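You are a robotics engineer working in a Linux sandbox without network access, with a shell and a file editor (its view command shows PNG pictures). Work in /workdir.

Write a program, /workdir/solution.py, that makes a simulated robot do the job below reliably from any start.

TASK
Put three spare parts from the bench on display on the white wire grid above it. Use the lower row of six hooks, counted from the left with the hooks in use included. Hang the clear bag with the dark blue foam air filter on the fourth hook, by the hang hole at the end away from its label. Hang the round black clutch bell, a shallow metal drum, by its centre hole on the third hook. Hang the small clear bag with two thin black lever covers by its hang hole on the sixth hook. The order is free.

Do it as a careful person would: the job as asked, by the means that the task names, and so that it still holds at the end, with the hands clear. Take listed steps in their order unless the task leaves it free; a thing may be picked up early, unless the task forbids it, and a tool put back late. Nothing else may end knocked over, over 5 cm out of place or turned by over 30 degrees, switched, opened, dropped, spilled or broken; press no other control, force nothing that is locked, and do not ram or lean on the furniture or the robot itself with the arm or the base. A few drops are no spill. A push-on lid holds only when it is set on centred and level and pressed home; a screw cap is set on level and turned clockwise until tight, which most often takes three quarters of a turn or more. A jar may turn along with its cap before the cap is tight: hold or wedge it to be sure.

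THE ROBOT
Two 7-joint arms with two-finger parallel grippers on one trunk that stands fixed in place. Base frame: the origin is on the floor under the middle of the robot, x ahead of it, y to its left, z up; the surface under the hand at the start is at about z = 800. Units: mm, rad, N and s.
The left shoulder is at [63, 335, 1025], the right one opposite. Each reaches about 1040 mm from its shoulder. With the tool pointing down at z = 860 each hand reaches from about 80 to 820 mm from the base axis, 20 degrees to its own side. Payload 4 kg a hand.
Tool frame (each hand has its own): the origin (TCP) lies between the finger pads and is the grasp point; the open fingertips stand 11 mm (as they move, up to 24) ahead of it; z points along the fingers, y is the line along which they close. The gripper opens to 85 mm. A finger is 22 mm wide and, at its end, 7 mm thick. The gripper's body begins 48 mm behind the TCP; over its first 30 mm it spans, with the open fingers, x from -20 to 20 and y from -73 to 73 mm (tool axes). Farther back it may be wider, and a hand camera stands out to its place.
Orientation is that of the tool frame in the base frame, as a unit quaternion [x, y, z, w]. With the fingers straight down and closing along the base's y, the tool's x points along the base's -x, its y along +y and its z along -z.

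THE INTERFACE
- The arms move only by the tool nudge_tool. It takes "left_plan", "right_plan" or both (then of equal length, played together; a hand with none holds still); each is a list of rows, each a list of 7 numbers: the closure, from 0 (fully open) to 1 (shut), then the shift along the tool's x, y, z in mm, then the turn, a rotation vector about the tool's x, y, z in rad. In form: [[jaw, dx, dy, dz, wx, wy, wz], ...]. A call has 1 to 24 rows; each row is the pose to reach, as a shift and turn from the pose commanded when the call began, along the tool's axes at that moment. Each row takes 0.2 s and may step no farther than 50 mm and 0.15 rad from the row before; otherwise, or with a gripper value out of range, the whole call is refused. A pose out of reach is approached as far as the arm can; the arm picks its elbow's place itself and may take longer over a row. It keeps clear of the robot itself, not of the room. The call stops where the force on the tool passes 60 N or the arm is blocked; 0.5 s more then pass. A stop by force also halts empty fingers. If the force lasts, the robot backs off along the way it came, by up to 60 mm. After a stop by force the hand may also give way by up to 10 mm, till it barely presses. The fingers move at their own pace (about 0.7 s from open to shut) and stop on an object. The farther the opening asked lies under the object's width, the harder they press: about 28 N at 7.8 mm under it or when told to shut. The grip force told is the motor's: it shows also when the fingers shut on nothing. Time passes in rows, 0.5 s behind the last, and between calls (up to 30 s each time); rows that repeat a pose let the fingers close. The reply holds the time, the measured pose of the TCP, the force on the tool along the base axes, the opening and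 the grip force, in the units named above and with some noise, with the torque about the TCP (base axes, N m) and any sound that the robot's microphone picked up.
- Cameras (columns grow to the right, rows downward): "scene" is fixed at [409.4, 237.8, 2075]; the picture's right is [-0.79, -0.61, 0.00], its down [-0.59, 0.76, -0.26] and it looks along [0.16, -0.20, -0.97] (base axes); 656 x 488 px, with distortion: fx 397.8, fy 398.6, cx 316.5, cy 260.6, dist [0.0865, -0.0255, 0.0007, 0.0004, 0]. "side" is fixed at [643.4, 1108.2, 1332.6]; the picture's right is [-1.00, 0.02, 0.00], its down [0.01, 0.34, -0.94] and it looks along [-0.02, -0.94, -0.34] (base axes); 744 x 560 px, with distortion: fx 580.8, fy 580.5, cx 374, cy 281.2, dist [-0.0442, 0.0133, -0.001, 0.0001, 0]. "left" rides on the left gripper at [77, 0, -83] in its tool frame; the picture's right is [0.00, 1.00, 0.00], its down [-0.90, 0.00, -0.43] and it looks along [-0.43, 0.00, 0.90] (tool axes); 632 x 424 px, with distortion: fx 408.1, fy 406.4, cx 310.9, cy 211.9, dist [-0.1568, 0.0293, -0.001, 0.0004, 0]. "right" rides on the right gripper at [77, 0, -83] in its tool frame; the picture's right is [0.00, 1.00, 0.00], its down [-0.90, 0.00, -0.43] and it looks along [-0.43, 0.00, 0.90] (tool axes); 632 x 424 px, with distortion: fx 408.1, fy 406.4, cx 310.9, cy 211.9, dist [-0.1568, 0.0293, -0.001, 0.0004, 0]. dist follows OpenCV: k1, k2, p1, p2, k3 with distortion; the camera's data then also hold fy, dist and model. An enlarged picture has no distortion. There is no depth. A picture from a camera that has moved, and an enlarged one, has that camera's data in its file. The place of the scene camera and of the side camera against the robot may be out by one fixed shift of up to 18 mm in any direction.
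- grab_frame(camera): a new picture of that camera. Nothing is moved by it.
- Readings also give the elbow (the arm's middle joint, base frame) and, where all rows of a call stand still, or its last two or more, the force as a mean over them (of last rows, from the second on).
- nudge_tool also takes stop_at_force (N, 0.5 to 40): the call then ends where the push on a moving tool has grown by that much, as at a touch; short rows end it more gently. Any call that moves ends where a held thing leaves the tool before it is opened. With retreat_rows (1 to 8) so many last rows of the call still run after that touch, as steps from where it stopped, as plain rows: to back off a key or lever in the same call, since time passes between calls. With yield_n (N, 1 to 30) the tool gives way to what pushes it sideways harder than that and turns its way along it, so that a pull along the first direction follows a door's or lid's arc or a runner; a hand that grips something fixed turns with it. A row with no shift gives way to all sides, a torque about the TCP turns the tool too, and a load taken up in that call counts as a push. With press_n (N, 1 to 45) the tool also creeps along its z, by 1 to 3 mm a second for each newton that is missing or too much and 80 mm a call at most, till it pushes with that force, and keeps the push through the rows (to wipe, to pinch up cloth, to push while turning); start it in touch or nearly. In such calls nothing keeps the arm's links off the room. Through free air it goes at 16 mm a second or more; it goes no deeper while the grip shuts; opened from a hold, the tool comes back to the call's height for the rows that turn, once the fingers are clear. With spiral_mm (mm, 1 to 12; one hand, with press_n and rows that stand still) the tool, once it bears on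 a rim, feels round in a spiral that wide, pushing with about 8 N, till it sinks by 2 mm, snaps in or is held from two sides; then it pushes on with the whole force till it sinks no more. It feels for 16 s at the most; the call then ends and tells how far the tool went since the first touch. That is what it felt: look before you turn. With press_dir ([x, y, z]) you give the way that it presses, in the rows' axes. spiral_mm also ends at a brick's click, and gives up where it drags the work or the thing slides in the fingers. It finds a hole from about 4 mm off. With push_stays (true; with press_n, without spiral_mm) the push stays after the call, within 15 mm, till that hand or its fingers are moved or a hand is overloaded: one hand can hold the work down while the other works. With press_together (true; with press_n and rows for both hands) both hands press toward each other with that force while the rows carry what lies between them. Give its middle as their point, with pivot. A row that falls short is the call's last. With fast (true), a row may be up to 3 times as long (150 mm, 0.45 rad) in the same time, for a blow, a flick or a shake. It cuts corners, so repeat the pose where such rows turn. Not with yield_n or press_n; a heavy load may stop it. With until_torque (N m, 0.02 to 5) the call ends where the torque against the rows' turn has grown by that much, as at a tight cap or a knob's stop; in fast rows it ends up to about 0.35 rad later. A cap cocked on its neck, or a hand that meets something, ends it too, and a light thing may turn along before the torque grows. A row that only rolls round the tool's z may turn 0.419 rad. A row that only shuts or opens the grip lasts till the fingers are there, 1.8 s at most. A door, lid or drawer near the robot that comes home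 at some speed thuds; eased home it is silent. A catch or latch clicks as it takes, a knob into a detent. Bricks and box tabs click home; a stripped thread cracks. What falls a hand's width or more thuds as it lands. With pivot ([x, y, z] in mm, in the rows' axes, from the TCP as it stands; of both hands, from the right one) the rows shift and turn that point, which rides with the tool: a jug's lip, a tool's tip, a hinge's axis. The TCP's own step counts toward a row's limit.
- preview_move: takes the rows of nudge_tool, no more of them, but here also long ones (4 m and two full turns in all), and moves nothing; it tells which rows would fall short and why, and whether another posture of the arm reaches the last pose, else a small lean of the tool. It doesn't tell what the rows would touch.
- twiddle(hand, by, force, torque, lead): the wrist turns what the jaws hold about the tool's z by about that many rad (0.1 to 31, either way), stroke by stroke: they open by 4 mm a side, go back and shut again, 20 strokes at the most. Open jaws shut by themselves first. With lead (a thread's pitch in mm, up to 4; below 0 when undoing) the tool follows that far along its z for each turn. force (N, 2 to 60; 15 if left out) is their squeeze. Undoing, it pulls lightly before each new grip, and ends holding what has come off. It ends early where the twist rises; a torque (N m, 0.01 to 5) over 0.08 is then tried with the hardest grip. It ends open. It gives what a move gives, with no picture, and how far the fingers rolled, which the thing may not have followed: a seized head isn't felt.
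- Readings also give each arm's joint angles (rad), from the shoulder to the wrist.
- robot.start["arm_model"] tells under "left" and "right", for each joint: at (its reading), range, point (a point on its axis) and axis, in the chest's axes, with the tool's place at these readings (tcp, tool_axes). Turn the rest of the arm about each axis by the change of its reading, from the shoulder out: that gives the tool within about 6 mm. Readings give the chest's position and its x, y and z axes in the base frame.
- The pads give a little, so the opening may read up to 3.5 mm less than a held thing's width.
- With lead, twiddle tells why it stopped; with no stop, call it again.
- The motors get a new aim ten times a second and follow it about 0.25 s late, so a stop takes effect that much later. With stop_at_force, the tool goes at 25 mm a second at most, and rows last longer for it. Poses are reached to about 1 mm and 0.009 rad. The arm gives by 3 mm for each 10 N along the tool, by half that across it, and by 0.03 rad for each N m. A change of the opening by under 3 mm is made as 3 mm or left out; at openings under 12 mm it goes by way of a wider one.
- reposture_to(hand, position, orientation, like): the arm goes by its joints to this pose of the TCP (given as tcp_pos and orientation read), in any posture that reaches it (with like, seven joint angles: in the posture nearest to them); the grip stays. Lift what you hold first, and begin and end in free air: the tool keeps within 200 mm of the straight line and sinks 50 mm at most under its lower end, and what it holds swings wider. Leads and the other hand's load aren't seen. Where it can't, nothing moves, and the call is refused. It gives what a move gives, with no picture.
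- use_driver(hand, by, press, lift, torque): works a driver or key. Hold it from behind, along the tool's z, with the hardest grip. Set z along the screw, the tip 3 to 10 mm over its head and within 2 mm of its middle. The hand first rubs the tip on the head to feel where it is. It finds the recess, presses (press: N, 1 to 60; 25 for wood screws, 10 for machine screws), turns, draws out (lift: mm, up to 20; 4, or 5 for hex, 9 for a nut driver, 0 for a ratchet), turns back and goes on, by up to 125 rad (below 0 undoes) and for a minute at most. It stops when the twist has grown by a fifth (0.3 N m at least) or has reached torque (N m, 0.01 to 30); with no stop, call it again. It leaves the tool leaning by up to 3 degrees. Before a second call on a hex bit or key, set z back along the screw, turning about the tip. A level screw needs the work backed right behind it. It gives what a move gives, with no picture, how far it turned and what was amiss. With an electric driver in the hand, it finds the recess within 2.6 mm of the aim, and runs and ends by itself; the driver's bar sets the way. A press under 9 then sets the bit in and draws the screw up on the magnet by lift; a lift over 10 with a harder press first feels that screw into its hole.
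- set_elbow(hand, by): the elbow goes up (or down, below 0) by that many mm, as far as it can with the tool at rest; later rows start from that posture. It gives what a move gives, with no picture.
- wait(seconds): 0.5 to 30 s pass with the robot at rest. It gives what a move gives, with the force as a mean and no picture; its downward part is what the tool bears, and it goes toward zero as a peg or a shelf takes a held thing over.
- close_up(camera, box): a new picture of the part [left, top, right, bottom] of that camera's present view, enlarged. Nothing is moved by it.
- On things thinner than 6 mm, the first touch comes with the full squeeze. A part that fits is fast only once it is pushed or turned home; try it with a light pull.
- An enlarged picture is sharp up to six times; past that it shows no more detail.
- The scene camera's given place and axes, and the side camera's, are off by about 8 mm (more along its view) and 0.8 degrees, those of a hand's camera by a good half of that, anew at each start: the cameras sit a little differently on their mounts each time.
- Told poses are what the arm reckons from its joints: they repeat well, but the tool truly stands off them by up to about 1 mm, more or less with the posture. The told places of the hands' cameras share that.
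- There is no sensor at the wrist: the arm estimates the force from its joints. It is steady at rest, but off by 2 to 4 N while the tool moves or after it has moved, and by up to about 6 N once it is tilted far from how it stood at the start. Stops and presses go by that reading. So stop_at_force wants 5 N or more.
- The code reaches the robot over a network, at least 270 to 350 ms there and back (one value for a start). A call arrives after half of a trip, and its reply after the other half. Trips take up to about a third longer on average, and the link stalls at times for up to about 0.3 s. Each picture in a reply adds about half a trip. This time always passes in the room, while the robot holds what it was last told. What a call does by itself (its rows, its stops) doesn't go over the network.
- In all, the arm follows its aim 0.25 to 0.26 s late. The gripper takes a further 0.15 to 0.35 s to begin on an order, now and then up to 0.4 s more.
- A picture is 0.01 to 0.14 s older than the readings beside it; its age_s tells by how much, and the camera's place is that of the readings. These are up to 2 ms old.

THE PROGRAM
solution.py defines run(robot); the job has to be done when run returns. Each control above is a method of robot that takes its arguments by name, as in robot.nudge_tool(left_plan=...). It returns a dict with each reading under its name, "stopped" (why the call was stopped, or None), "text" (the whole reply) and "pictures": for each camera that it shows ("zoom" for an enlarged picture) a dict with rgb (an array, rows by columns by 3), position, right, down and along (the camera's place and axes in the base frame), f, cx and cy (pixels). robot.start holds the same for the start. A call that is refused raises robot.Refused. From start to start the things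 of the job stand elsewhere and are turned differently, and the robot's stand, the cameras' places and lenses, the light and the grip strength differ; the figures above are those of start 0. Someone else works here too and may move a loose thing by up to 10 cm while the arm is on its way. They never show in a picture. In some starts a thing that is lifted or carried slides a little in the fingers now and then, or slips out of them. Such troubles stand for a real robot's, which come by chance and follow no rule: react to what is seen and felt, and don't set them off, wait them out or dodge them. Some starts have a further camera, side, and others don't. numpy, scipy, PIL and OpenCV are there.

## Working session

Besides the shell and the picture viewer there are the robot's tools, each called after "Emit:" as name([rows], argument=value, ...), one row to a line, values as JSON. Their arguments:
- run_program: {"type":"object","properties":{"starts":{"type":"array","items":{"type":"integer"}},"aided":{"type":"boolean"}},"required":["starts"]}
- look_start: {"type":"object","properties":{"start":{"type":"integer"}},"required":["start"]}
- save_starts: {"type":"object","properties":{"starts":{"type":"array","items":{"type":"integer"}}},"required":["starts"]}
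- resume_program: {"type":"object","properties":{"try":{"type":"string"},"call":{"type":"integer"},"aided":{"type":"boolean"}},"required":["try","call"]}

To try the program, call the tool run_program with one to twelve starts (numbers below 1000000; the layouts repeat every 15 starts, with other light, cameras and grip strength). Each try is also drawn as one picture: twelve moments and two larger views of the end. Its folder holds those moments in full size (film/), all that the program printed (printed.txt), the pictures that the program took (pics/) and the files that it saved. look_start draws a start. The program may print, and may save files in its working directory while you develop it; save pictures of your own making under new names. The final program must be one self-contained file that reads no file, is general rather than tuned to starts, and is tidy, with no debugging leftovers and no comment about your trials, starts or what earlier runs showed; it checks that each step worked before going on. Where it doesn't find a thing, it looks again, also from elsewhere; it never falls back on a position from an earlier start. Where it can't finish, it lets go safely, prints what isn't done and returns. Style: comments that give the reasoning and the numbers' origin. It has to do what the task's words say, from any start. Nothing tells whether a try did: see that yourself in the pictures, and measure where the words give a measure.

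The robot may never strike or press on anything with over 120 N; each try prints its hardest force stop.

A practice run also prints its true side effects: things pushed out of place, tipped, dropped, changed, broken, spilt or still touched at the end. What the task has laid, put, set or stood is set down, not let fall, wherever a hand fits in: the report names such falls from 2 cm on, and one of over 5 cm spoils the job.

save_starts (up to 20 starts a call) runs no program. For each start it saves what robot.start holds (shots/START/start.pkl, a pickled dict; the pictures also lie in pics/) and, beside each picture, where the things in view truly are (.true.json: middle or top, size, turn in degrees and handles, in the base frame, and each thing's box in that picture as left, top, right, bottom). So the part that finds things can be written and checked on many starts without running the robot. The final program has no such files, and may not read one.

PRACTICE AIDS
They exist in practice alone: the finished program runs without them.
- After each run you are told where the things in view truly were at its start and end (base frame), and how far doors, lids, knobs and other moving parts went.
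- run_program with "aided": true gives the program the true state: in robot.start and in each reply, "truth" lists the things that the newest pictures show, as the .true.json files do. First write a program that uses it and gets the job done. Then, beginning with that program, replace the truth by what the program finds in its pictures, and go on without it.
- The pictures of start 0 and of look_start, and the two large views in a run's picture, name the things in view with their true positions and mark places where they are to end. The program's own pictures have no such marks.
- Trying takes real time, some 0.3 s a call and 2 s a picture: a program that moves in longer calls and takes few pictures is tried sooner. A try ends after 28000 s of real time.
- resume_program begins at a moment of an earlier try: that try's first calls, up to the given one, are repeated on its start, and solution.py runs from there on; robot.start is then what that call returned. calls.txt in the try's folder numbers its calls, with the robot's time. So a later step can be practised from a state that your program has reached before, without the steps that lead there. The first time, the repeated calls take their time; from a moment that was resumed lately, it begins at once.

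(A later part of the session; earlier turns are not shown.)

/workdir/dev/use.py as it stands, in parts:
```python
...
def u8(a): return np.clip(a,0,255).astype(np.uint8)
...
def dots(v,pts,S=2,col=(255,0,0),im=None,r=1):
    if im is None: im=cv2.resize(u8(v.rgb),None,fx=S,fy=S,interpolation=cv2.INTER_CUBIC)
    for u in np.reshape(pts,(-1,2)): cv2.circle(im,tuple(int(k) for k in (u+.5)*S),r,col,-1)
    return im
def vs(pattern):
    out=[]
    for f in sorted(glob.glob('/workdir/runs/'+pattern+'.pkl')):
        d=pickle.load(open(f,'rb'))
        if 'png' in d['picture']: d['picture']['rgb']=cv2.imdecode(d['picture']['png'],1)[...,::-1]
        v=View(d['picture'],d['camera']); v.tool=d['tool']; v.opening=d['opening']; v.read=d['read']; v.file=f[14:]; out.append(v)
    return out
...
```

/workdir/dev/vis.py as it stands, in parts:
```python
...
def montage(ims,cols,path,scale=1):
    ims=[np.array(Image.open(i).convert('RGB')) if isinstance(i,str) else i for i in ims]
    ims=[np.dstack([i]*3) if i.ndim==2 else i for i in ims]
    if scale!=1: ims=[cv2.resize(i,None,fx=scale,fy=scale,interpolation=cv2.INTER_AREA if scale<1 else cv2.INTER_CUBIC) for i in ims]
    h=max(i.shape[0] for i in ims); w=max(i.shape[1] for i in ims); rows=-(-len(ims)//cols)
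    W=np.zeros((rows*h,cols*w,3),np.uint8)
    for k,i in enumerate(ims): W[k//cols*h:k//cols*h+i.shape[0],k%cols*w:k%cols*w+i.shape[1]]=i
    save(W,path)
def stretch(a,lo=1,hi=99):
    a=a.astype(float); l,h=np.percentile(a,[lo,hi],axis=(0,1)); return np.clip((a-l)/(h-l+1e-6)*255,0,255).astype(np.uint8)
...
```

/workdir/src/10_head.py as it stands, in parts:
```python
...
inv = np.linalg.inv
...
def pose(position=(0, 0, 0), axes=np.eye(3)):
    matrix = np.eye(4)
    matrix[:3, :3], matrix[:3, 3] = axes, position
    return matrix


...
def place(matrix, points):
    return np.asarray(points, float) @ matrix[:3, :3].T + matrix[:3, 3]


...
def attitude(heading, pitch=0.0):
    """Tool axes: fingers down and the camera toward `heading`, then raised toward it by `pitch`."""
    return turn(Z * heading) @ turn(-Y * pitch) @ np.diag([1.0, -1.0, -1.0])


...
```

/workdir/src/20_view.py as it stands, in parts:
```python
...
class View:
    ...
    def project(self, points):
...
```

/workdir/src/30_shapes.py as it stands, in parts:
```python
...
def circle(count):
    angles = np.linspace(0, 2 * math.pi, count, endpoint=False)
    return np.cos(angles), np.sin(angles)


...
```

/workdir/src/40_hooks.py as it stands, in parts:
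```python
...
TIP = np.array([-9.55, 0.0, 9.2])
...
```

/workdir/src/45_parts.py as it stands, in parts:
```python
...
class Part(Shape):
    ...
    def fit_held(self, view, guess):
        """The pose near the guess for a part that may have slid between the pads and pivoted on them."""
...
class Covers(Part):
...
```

View /workdir/runs/010_start6/film.png

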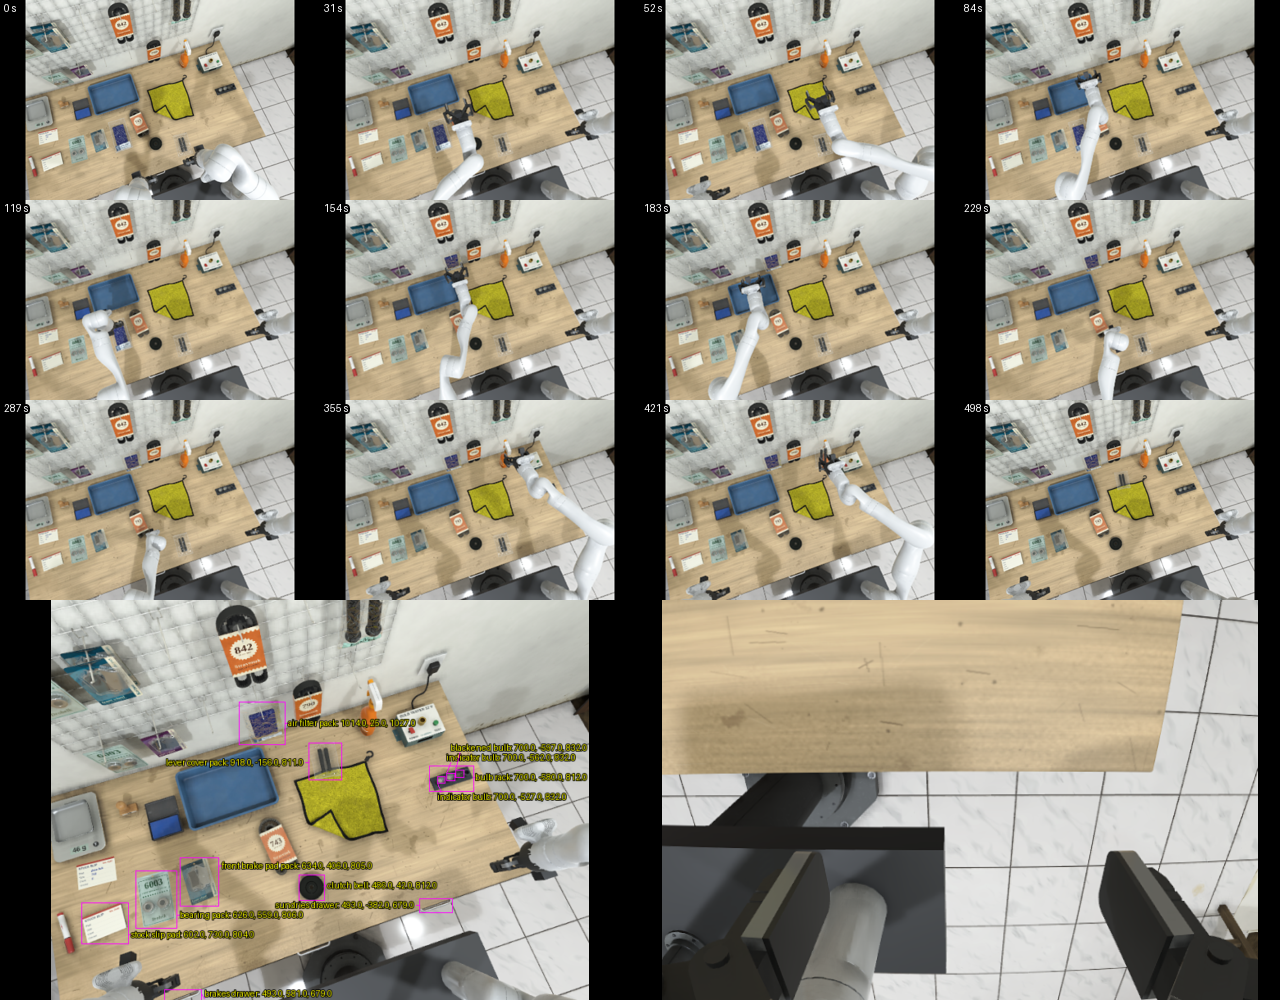

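```bash
cd /workdir && cat > /tmp/a.py <<'E'
exec(open('/workdir/dev/use.py').read())
V=vs('010_start6/v*Covers_see_in_hand'); C=Covers(); bend=np.array([982.3,-274.4,1128.8]); ims=[]
for v in V[1:3]:
    W,q=C.fit_held(v,v.tool@pose([0,0,23.9],attitude(0))); print(place(inv(W),bend+TIP)-C.hole,q)
    c,s=circle(16); im=dots(v,v.project(place(W,C.hole+3.75*np.column_stack([c,s,0*c]))),4,im=cv2.resize(stretch(v.rgb),None,fx=4,fy=4,interpolation=cv2.INTER_CUBIC))
    im=dots(v,v.project(bend+TIP),4,(0,255,0),im,2); ims.append(im[:424*1+200,900:1700][:424,80:712])
for v in vs('010_start6/v*Filter_spot')[:2]+vs('010_start6/v*Bell_spot')[3:4]+vs('010_start6/v*Bell_still_there')[:1]: ims.append(u8(255*(v.rgb/255)**.7))
montage(ims,2,'/workdir/pics/b.png',1)
E
python3 /tmp/a.py; grep -B3 -A3 "row 9" runs/010_start6/log.txt | head -12 | cut -c1-220; grep "fit Filter" runs/010_start6/log.txt | head -8
```

```text
[ -1.79  -0.65 -11.2 ] 0.8738317757009346
[-4.09 -1.54 -2.28] 0.9158878504672897
    fit Covers [ 937.7 -274.1 1089.5][  0.4 -65.    0.5] share 0.87 moved [ 0. -0.  0.][-0.   0.   0.1]
    fit Covers [ 937.7 -274.1 1089.5][  0.4 -65.    0.5] share 0.87 moved [ 0.2 -0.   0.1][-0.   0.   0.1]
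   = see_in_hand [ 0.1 -0.  23.9] hole [60.7 -0.1 23.8] turn [ 0.4 -0.1  0. ] TRUE in hand [ 0.4  0.1 23.5] tilt 65
   . r t 406.1 [ 934.8 -274.5 1084.2] e [-10.4   0.6  12.1] F [-4.4, 0.9, 1.7] w 40.0 q -0.31 0.95 -0.98 1.13 1.78 0.59 -1.19 stopped in row 9 (right hand): the force on the tool changed by as much as  
    pic v091_Covers_see_in_hand
    fit Covers [ 947.5 -272.9 1087.4][  0.4 -65.8   0.3] share 0.91 moved [ 0.1 -0.   0.1][-0.2 -0.4  0. ]
    fit Covers [ 947.5 -272.9 1087.4][  0.4 -65.8   0.3] share 0.91 moved [ 0.3 -0.   0.2][-0.2 -0.4  0. ]
--
    fit Covers [ 938.3 -273.6 1090. ][  0.3 -65.3   0.5] share 0.88 moved [ 0.  -0.  -0.1][ 0.2 -0.   0. ]
    fit Covers [ 938.3 -273.6 1090. ][  0.3 -65.3   0.5] share 0.88 moved [ 0.2 -0.   0.1][ 0.2 -0.   0. ]
   = see_in_hand [ 0.1 -0.  23.9] hole [60.7 -0.  23.4] turn [ 0.6 -0.5 -0. ] TRUE in hand [ 0.1  0.4 23.4] tilt 65
   . r t 418.0 [ 934.9 -274.5 1084.3] e [-10.8   1.   12.3] F [-5.1, 0.0, 2.8] w 40.0 q -0.31 0.96 -0.99 1.12 1.77 0.60 -1.17 stopped in row 9 (right hand): the force on the tool changed by as much as  
   fit Filter [626.8 259.6 808.4][  -0.5   -2.  -179.8] share 0.96 moved [-0.3 -0.9  0. ][ 1.3 -0.3  1.1]
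   fit Filter [622.8 259.5 808.5][-1.2  0.4  0.2] share 0.96 moved [0.8 0.6 0.1][-1.3  0.4  1.2]
   fit Filter [626.5 259.4 808.6][  -1.2   -4.3 -179.8] share 0.84 moved [-1.2  0.1  0.2][ 1.5 -0.5  0. ]
   fit Filter [622.5 259.4 808.7][-2.6  0.7  0.1] share 0.84 moved [-1.3 -0.1  0.2][-1.4  0.4 -1.5]
    fit Filter [623.3 260.3 808.8][-0.1  1.1 -0. ] share 0.85 moved [ 0.3 -0.3  0.4][-0.1  1.1 -0. ]
    fit Filter [627.3 260.3 808.7][  -1.5   -0.2 -180. ] share 0.85 moved [0.2 0.3 0.3][ 0.1 -1.   0. ]
    fit Filter [623.4 260.3 808.6][-0.1  1.   0. ] share 0.79 moved [-1.4 -0.  -0.2][ 0.  -0.1  0. ]
    fit Filter [627.2 260.3 808.5][  -1.2   -0.1 -180. ] share 0.80 moved [ 0.6  0.  -0.2][-0.1  0.3  0. ]
```

View /workdir/pics/b.png

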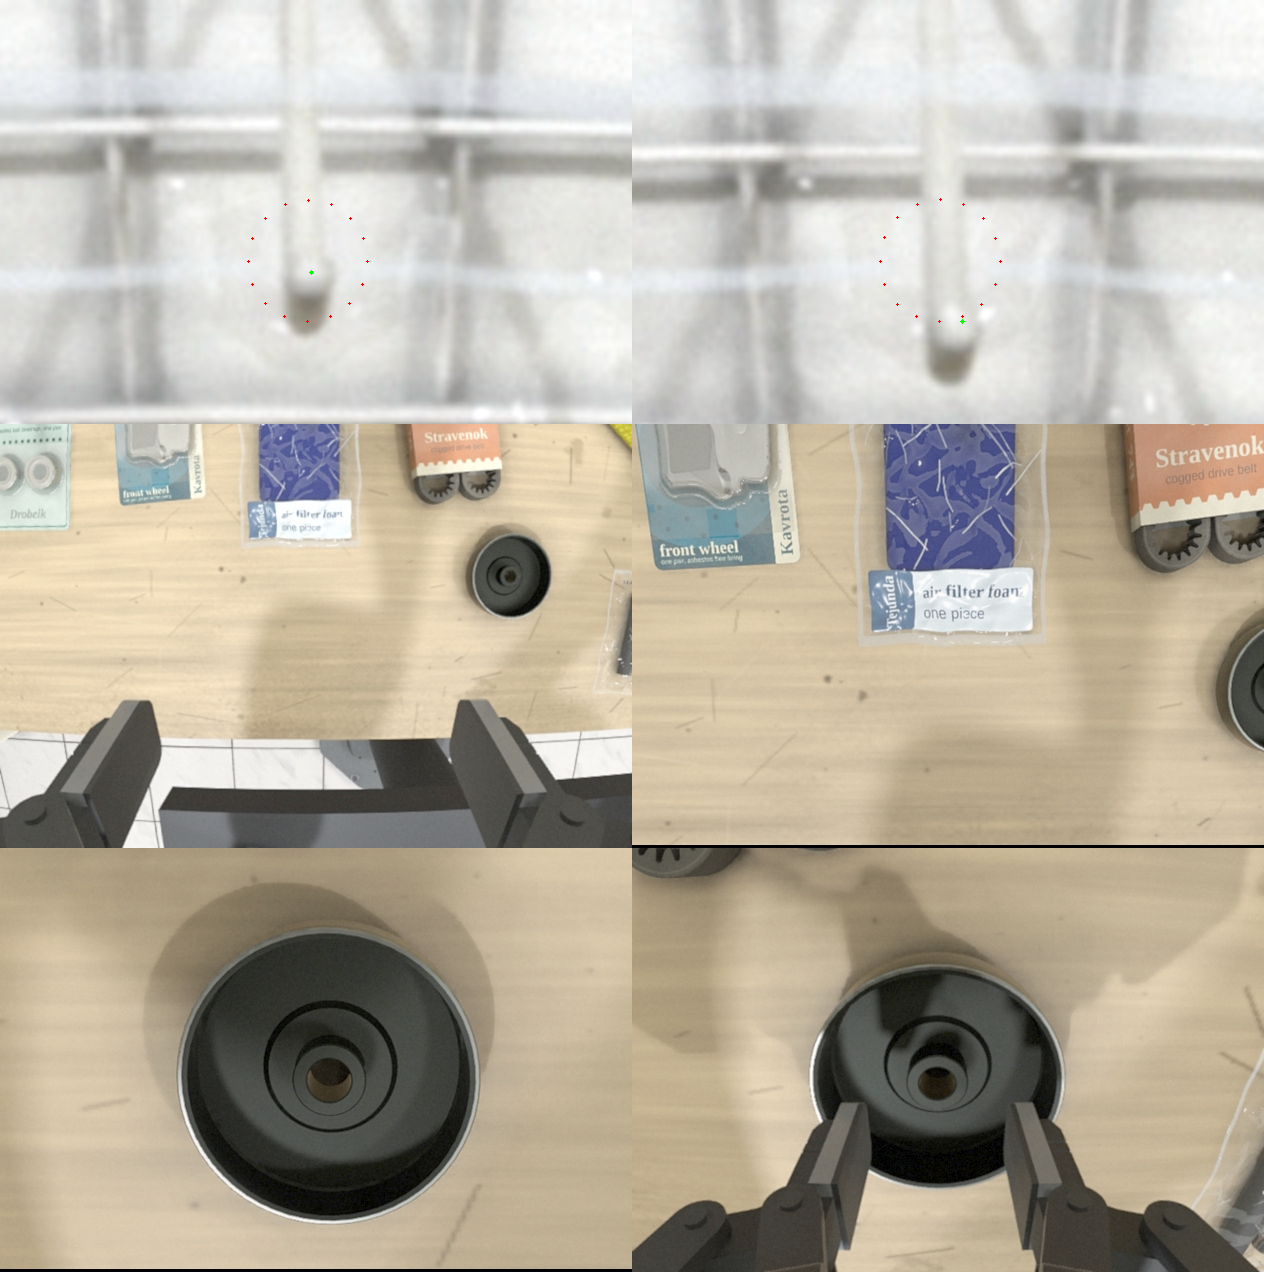

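```bash
cd /workdir && ls && wc -l src/*.py dev/*.py && cat src/10_head.py src/20_view.py
```

```text
dev
pics
runs
shots
solution.py
src
start0
   73 src/10_head.py
  152 src/20_view.py
  155 src/30_shapes.py
   85 src/40_hooks.py
  147 src/45_parts.py
  113 src/50_arm.py
  274 src/60_job.py
   58 dev/ba.py
   52 dev/dbg.py
   32 dev/exp1.py
   20 dev/exp2.py
   72 dev/fing.py
   63 dev/hookshape.py
   48 dev/lib0.py
   54 dev/lib1.py
   41 dev/shape.py
   37 dev/use.py
   39 dev/vis.py
 1515 total
"""Hang three spare parts from the bench on the lower hooks of the wire grid.

Everything is seen with the hand cameras. Each is first calibrated against its
own fingers. Parts and hooks are then found by fitting their known shapes to
the pictures, and a hole is led along the measured wire of its hook.

Units are mm and rad. A pose is a 4x4 matrix.
"""
import math

import cv2
import numpy as np
from scipy.ndimage import gaussian_filter1d, map_coordinates, maximum_filter
from scipy.optimize import least_squares
from scipy.spatial.transform import Rotation

DEG = math.pi / 180
X, Y, Z = np.eye(3)
inv = np.linalg.inv


class Trouble(Exception):
    """A step did not work out."""


# ------------------------------------------------------------------ geometry

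def pose(position=(0, 0, 0), axes=np.eye(3)):
    matrix = np.eye(4)
    matrix[:3, :3], matrix[:3, 3] = axes, position
    return matrix


def turn(rotvec):
    return Rotation.from_rotvec(rotvec).as_matrix()


def rotvec_of(matrix):
    return Rotation.from_matrix(matrix[:3, :3]).as_rotvec()


def twist(six):
    """The pose for a shift and a rotation vector."""
    return pose(six[:3], turn(six[3:]))


def place(matrix, points):
    return np.asarray(points, float) @ matrix[:3, :3].T + matrix[:3, 3]


def unit(vectors):
    vectors = np.asarray(vectors, float)
    return vectors / np.linalg.norm(vectors, axis=-1, keepdims=True)


def wrap(angle):
    return (angle + math.pi) % (2 * math.pi) - math.pi


def attitude(heading, pitch=0.0):
    """Tool axes: fingers down and the camera toward `heading`, then raised toward it by `pitch`."""
    return turn(Z * heading) @ turn(-Y * pitch) @ np.diag([1.0, -1.0, -1.0])


def heading_of(matrix):
    return math.atan2(matrix[1, 0], matrix[0, 0])


def gap(a, b):
    """Distance and angle between two poses."""
    return np.linalg.norm(a[:3, 3] - b[:3, 3]), np.linalg.norm(rotvec_of(inv(a) @ b))


# ------------------------------------------------------------------ pictures

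def told_pose(picture):
    axes = np.column_stack([picture[key] for key in ("right", "down", "along")])
    return pose(picture["position"], Rotation.from_matrix(axes).as_matrix())


class View:
    """A picture with its lens, the pose of its camera and that of the fingers in it."""

    def __init__(self, picture, camera, tool=np.eye(4), opening=85.0):
        self.picture, self.camera, self.tool, self.opening = picture, camera, tool, opening
        self.rgb = np.asarray(picture["rgb"], np.float32)
        self.grey = self.rgb.mean(axis=2)
        # Red and green alone set the blue foam off best, and serve for the rest as well.
        self.warm = self.rgb[..., :2].mean(axis=2)
        self.focal = np.array([picture["f"], picture.get("fy", picture["f"])])
        self.middle = np.array([picture["cx"], picture["cy"]])
        self.dist = np.array(picture.get("dist", np.zeros(5)), float)
        self.size = np.array(self.grey.shape[::-1])

    @property
    def eye(self):
        return self.camera[:3, 3]

    def scale_at(self, point):
        """Pixels to the mm."""
        return self.focal[0] / np.linalg.norm(point - self.eye)

    def project(self, points):
        local = (np.asarray(points, float) - self.eye) @ self.camera[:3, :3]
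        depth = np.maximum(local[..., 2], 1e-3)
        # The lens formula folds back far outside the picture, hence the clip.
        x, y = (np.clip(local[..., k] / depth, -1.5, 1.5) for k in (0, 1))
        k1, k2, p1, p2, k3 = self.dist
        r2 = x * x + y * y
        gain = 1 + r2 * (k1 + r2 * (k2 + r2 * k3))
        bent = (x * gain + 2 * p1 * x * y + p2 * (r2 + 2 * x * x),
                y * gain + 2 * p2 * x * y + p1 * (r2 + 2 * y * y))
        return np.stack(bent, axis=-1) * self.focal + self.middle

    def inside(self, pixels, margin=3):
        return ((pixels >= margin) & (pixels <= self.size - 1 - margin)).all(axis=-1)

    def flatten(self, image, plane, xs, ys):
        """An image of this view laid onto a plane's x (rows) and y (columns), and where it is covered."""
        grid = np.stack(np.meshgrid(xs, ys, [0.0], indexing="ij"), axis=-1)[:, :, 0]
        pixels = self.project(place(plane, grid)).astype(np.float32)
        flat = cv2.remap(image, pixels, None, cv2.INTER_LINEAR, borderMode=cv2.BORDER_REPLICATE)
        return flat, self.inside(pixels)


def sample(image, pixels):
    return map_coordinates(image, [pixels[..., 1], pixels[..., 0]], order=1, mode="nearest")


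class Outline:
    """Points on the lines of a shape, each with the line's direction and its brighter side."""

    def __init__(self, points, along, bright):
        self.points, self.along, self.bright = (np.asarray(a, float) for a in (points, along, bright))

    @classmethod
    def line(cls, start, end, bright, count):
        return cls(np.linspace(start, end, count), [unit(np.subtract(end, start))] * count,
                   [bright] * count)

    @classmethod
    def join(cls, parts):
        return cls(*(np.vstack([getattr(part, key) for part in parts])
                     for key in ("points", "along", "bright")))

    def only(self, keep):
        return Outline(self.points[keep], self.along[keep], self.bright[keep])

    def mirrored(self):
        flip = np.array([1, -1, 1])
        return Outline.join([self, Outline(self.points * flip, self.along * flip, self.bright * flip)])

    def seen(self, view, where):
        """Pixels, with the directions along the line and across it, for the shape at `where`."""
        pixels = view.project(place(where, self.points))
        along = unit(view.project(place(where, self.points + 0.1 * self.along)) - pixels + 1e-12)
        across = along[:, ::-1] * [1, -1]
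        side = view.project(place(where, self.points + 0.1 * self.bright)) - pixels
        return pixels, along, across * np.where((side * across).sum(axis=1) < 0, -1, 1)[:, None]


def profiles(image, pixels, along, across, offsets, spread=1.5):
    """Brightness across a line at each of its points, averaged a little along it."""
    spots = (pixels[:, None, None] + offsets[None, :, None, None] * across[:, None, None]
             + np.linspace(-spread, spread, 4)[None, None, :, None] * along[:, None, None])
    return sample(image, spots).mean(axis=2)


def peaks(response, offsets):
    """Place of each row's greatest value, between the samples."""
    rows = np.arange(len(response))
    best = response[:, 1:-1].argmax(axis=1) + 1
    before, top, after = (response[rows, best + k] for k in (-1, 0, 1))
    shift = np.clip(0.5 * (before - after) / np.minimum(before - 2 * top + after, -1e-9), -1, 1)
    return offsets[best] + shift * (offsets[1] - offsets[0])


def find_steps(image, pixels, along, across, reach, either_way=False):
    """Offset of the sharpest step from dark to bright within `reach` pixels."""
    offsets = np.arange(-reach - 3, reach + 3.01, 0.25)
    slope = gaussian_filter1d(profiles(image, pixels, along, across, offsets), 3.5, axis=1, order=1)
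    if either_way:
        slope = np.maximum(slope, -0.6 * slope)
    return peaks(slope[:, 12:-12], offsets[12:-12])


# One open finger in the tool frame, measured in close pictures: the end and the far edge
# of its pad, its tip, the three borders of its light grey side and the back of its body.
FINGERS = Outline.join([
    Outline.line((-6, 42.5, 11), (6, 42.5, 11), -Y, 12),
    Outline.line((-10.75, 42.45, -22), (-10.75, 42.5, 4), -Y, 20),
    Outline.line((9.5, 43.5, 9.76), (9.5, 48.5, 9.76), X, 6),
    Outline.line((11, 49.1, -24), (11, 49.1, -2), -Y, 16),
    Outline.line((11, 44.0, -24), (11, 44.0, 6), Y, 16),
    Outline.line((11, 45, -26.35), (11, 48.5, -26.35), Z, 5),
    Outline.line((7.5, 55.5, -23), (7.5, 55.5, -15), Y, 8),
]).mirrored()


def calibrate(picture, told_mount):
    """The camera's true pose on the tool, from the open fingers; also the share of their edges met."""
    view = View(picture, told_mount)
    pixels, _, across = FINGERS.seen(view, np.eye(4))
    shade = cv2.GaussianBlur(np.log(view.grey + 15), (0, 0), 1.2)
    # The camera sits within some 12 mm sideways and 24 mm along its view of the told place.
    shifts = np.stack(np.meshgrid(*[np.arange(-12, 12.1, 0.75)] * 2, np.arange(-24, 25, 2.0)), -1)
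    shifts = shifts.reshape(-1, 3)
    spots = view.project(FINGERS.points[::2] - (shifts @ told_mount[:3, :3].T)[:, None])
    contrast = sample(shade, spots + 2.5 * across[::2]) - sample(shade, spots - 2.5 * across[::2])
    offset = np.r_[shifts[np.clip(contrast, -0.5, 0.5).mean(axis=1).argmax()], 0, 0, 0]
    for reach in (5, 3, 2):
        view.camera = told_mount @ twist(offset)
        pixels, along, across = FINGERS.seen(view, np.eye(4))
        found = pixels + across * find_steps(view.grey, pixels, along, across, reach)[:, None]

        def misfit(six):
            view.camera = told_mount @ twist(six)
            error = ((view.project(FINGERS.points) - found) * across).sum(axis=1)
            return np.r_[error / 0.25, six / [8, 8, 12, 0.01, 0.01, 0.01]]

        fit = least_squares(misfit, offset, loss="cauchy", x_scale=[1, 1, 1, 0.01, 0.01, 0.01])
        offset = fit.x
    return told_mount @ twist(offset), np.mean(np.abs(fit.fun[:-6]) < 2.5)
```

```bash
cd /workdir && cat src/30_shapes.py src/40_hooks.py
```

```text
# ------------------------------------------------------------------ fitting the parts

def silhouette(corners, eye, spacing=2.0):
    """The outline of a convex solid as it is seen from `eye`."""
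    centre = corners.mean(axis=0)
    ahead = unit(centre - eye)
    right = unit(np.cross(ahead, np.eye(3)[np.abs(ahead).argmin()]))
    local = (corners - eye) @ np.column_stack([right, np.cross(ahead, right), ahead])
    flat = (1000 * local[:, :2] / local[:, 2:]).astype(np.float32)
    ring = corners[cv2.convexHull(flat, returnPoints=False).ravel()]
    sides = np.roll(ring, -1, axis=0) - ring
    lengths = np.linalg.norm(sides, axis=1)
    ends = np.cumsum(lengths)
    marks = np.arange(spacing / 2, ends[-1], spacing)
    k = np.searchsorted(ends, marks)
    along = sides[k] / lengths[k, None]
    points = ring[k] + along * (marks - ends[k] + lengths[k])[:, None]
    outward = unit(np.cross(along, points - eye))
    return Outline(points, along, outward * np.sign(((points - centre) * outward).sum(axis=1))[:, None])


def joint_outline(solids, eye, spacing=2.0):
    """The outline of several convex solids, without the lines where they overlap."""
    outlines, kept = [silhouette(solid, eye, spacing) for solid in solids], []
    for outline in outlines:
        hidden = np.zeros(len(outline.points), bool)
        for other in outlines:
            if other is not outline:
                beyond = ((outline.points[:, None] - other.points) * other.bright).sum(axis=2)
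                hidden |= (beyond < -0.03).all(axis=1)
        kept.append(outline.only(~hidden))
    return Outline.join(kept)


def circle(count):
    angles = np.linspace(0, 2 * math.pi, count, endpoint=False)
    return np.cos(angles), np.sin(angles)


def ball(centre, radius, count=600):
    """Points spread evenly over a sphere, along a golden-angle spiral."""
    k = np.arange(count) + 0.5
    z = 1 - 2 * k / count
    around = np.sqrt(1 - z * z)
    return centre + radius * np.column_stack([around * np.cos(2.399963 * k), around * np.sin(2.399963 * k), z])


def rounded_box(middle, half_sizes, radius):
    corner = ball(0, radius)
    return middle + corner + np.sign(corner) * (np.array(half_sizes) - radius)


def rod(y, sections):
    """A solid of revolution along x, from (x, radius) pairs."""
    cos, sin = circle(48)
    return np.vstack([np.column_stack([np.full(48, x), y + r * cos, r * sin]) for x, r in sections])


def behind_fingers(view, points):
    """Which points the fingers may hide: each is taken as a box a little larger than it is."""
    to_tool = inv(view.tool)
    eye, points = place(to_tool, view.eye), place(to_tool, points)
    path = eye + np.linspace(0.3, 0.99, 60)[:, None, None] * (points - eye)
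    out = np.abs(path[..., 1]) - view.opening / 2
    tip = fingertip(view.opening)
    pad = (np.abs(path[..., 0]) < 12.5) & (out > -1.0) & (out < 15) & (path[..., 2] < tip + 1)
    link = (np.abs(path[..., 0]) < 21) & (out > -1.0) & (path[..., 2] < tip - 33)
    return (pad | link).any(axis=0)


def fingertip(opening):
    """How far the tips stand ahead of the TCP: they swing forward from 11 to 24 mm as they shut."""
    return 24 - 13 * (opening / 85) ** 2.5


class Shape:
    """Something of known form that is darker than what lies round it."""

    solids = []
    either_way = False      # whether its borders may be the brighter side, too

    def outline(self, eye):
        return joint_outline(self.solids, eye)

    def shade(self, view, blur):
        """The image for searching. The logarithm evens out shadows and exposure."""
        return cv2.GaussianBlur(np.log(view.warm + 25), (0, 0), blur)

    def sharp(self, view):
        """The image for fitting. Plain brightness leaves a blurred edge in its place."""
        return view.warm

    def visible(self, view, where):
        outline = self.outline(place(inv(where), view.eye))
        points = place(where, outline.points)
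        return outline.only(view.inside(view.project(points), 6) & ~behind_fingers(view, points))

    def best_shift(self, views, where, shifts, depth):
        """Of the given twists of `where`, the one with most contrast `depth` mm either side of the outline."""
        # Among equals the smallest twist wins.
        score, turns = -1e-4 * np.linalg.norm(shifts * [1, 1, 1, 50, 50, 50], axis=1), turn(shifts[:, 3:])
        for view in views:
            outline = self.visible(view, where)
            outline = outline.only(slice(None, None, 1 + len(outline.points) // 70))
            shade = self.shade(view, max(0.4 * depth * view.scale_at(where[:3, 3]), 0.7))
            outer, inner = (
                sample(shade, view.project(place(where, np.einsum(
                    "kij,nj->kni", turns, outline.points + side * outline.bright) + shifts[:, None, :3])))
                for side in (depth, -depth))
            score += capped(outer - inner).sum(axis=1) / max(len(outline.points), 1)
        return where @ twist(shifts[score.argmax()])

    def fit(self, views, guess, spread, reaches=(8, 5, 3, 2), near=0.8):
        """Pull the outline onto the edges in the views, looking `reaches` pixels far in turn.

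        `spread` tells how far each of the six degrees of freedom may be from the guess.
        Returns the pose and the share of the outline that lies within `near` pixels of an edge.
        """
        spread, offset = np.asarray(spread, float), np.zeros(6)
        for reach in reaches:
            where, matches = guess @ twist(offset), []
            for view in views:
                outline = self.visible(view, where)
                if len(outline.points) < 20:
                    return guess, 0.0
                pixels, along, across = outline.seen(view, where)
                steps = find_steps(self.sharp(view), pixels, along, across, reach, self.either_way)
                matches.append((view, outline.points, pixels + across * steps[:, None], across))

            def misfit(six):
                moved = guess @ twist(six)
                return np.concatenate([((view.project(place(moved, points)) - found) * across).sum(axis=1)
                                       for view, points, found, across in matches])

            def cost(six):
                # Cauchy's loss for the edges, since creases and glints in the film give false ones.
                error = misfit(six) / (0.25 * reach)
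                return np.r_[np.sign(error) * np.sqrt(np.log1p(error ** 2)), six / spread]

            offset = least_squares(cost, offset, x_scale=[1, 1, 1, 0.01, 0.01, 0.01], max_nfev=25).x
        return guess @ twist(offset), np.mean(np.abs(misfit(offset)) < near)


def capped(contrast):
    """With a cap, a whole faint outline counts for more than half of a strong one."""
    return np.clip(contrast, -0.3, 0.4)


def twists(**ranges):
    """All combinations of x, y, z, rx, ry and rz, each given as (lowest, highest, step)."""
    limits = [ranges.get(name, (0, 0, 1)) for name in ("x", "y", "z", "rx", "ry", "rz")]
    axes = [np.arange(low, high + step / 2, step) for low, high, step in limits]
    return np.stack(np.meshgrid(*axes, indexing="ij"), axis=-1).reshape(-1, 6).astype(float)


# ------------------------------------------------------------------ the hooks

# A hook as measured in close pictures. Its frame lies in the bend, with x along the level
# wire toward the wall. The stub rises to a small ball at TIP.
WIRE_RADIUS, WIRE_LENGTH = 1.7, 100.0
TIP = np.array([-9.55, 0.0, 9.2])
WIRE = np.vstack([np.linspace(TIP, 0 * X, 28), np.linspace(0 * X, WIRE_LENGTH * X, 201)])
# The six hooks of a row sit on every third 50 mm mesh of the grid.
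HOOK_PITCH, HOOKS_IN_ROW = 150.0, 6


def creaminess(view, blur):
    """The hooks are as bright as the wall and the grid, but a little more yellow."""
    red, green, blue = cv2.split(cv2.GaussianBlur(view.rgb, (0, 0), blur) + 1)
    return np.log((red + green) / (2 * blue))


class Hook(Shape):
    solids = [np.vstack([ball(0, WIRE_RADIUS), ball(WIRE_LENGTH * X, WIRE_RADIUS)]),
              np.vstack([ball(0, WIRE_RADIUS), ball(TIP, WIRE_RADIUS)]), ball(TIP, 1.85)]
    # Its borders are mostly darker than the wall, but brighter than the shadows on it.
    either_way = True

    def outline(self, eye):
        """Only the front, so that the stub has its weight against the wire."""
        outline = joint_outline(self.solids, eye, spacing=0.7)
        return outline.only(outline.points[:, 0] < 25)

    def shade(self, view, blur):
        # The step in creaminess is about 0.04; this brings it to the size of the parts' contrast.
        return -10 * creaminess(view, blur)


def wire_evidence(views, xs, ys, zs):
    """For each height, depth and side, how much a level wire seems to begin there."""
    total, seen = np.zeros((2, len(zs), len(xs), len(ys)), np.float32)
    wire = np.arange(xs[0], xs[-1] + WIRE_LENGTH, xs[1] - xs[0])
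    length, aside = len(wire) - len(xs), round(5 / (ys[1] - ys[0]))
    for view in views:
        cream = creaminess(view, 1.0)
        for k, z in enumerate(zs):
            flat, inside = view.flatten(cream, pose(z * Z), wire, ys)
            # A wire is creamier than what lies 5 mm to either side. The cap keeps print from winning.
            ridge = flat - np.maximum(np.roll(flat, aside, axis=1), np.roll(flat, -aside, axis=1))
            sums = np.cumsum(np.clip(ridge, -0.01, 0.025), axis=0)
            whole = inside[:-length] & inside[length:]
            total[k] += whole * (sums[length:] - sums[:-length]) / length
            seen[k] += whole
    return total / np.maximum(seen, 3)


def goods_under(views, bend):
    """Whether something coloured or dark hangs in front of the white wall under this place."""
    plane = pose(bend + WIRE_LENGTH * 0.7 * X, turn(-Y * 90 * DEG))
    shares = []
    for view in sorted(views, key=lambda view: abs(view.eye[1] - bend[1]))[:3]:
        colour = np.log(cv2.GaussianBlur(view.rgb, (0, 0), 1.5) + 10)
        wall = np.median(colour[:view.size[1] // 2], axis=(0, 1))
        flat, inside = view.flatten(colour - wall, plane, np.arange(-70, -15, 2), np.arange(-25, 26, 2))
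        # Shadows on the wall darken it by up to 0.5 and tint it by up to 0.1.
        tinted = np.ptp(flat, axis=2) > 0.13
        shares.append(np.mean(inside & (tinted | (flat.mean(axis=2) < -0.8))))
    return np.median(shares) > 0.35


def find_row(views, free):
    """Rough places of the lower row's bends, from the left, or None if the count does not come out.

    The wires give the line and the phase of the row. Along it, a hook counts where its wire
    shows or where goods hang, which may hide the wire. The hooks numbered `free` must be bare.
    """
    xs, ys, zs = np.arange(820, 1100, 8.0), np.arange(-675, 825, 1.5), np.arange(1000, 1280, 2.0)
    evidence = maximum_filter(wire_evidence(views, xs, ys, zs), size=(3, 1, 3))
    teeth = evidence.reshape(len(zs), len(xs), -1, round(HOOK_PITCH / (ys[1] - ys[0])))
    k, i, phase = np.unravel_index(np.maximum(teeth, 0).sum(axis=2).argmax(), teeth[:, :, 0].shape)
    bends = [np.array([xs[i], y, zs[k]]) for y in ys[phase::teeth.shape[3]][::-1]]
    # A bare wire scores 0.007 to 0.018; wall, grid and shadows stay under 0.002.
    wires = teeth[k, i, ::-1, phase] > 0.0035
    goods = np.array([goods_under(views, bend) for bend in bends])
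    rows = [bends[first:first + HOOKS_IN_ROW] for first in range(len(bends) - HOOKS_IN_ROW + 1)
            if (wires | goods)[first:first + HOOKS_IN_ROW].all()
            and all((wires & ~goods)[first + number - 1] for number in free)]
    return rows[0] if len(rows) == 1 else None
```

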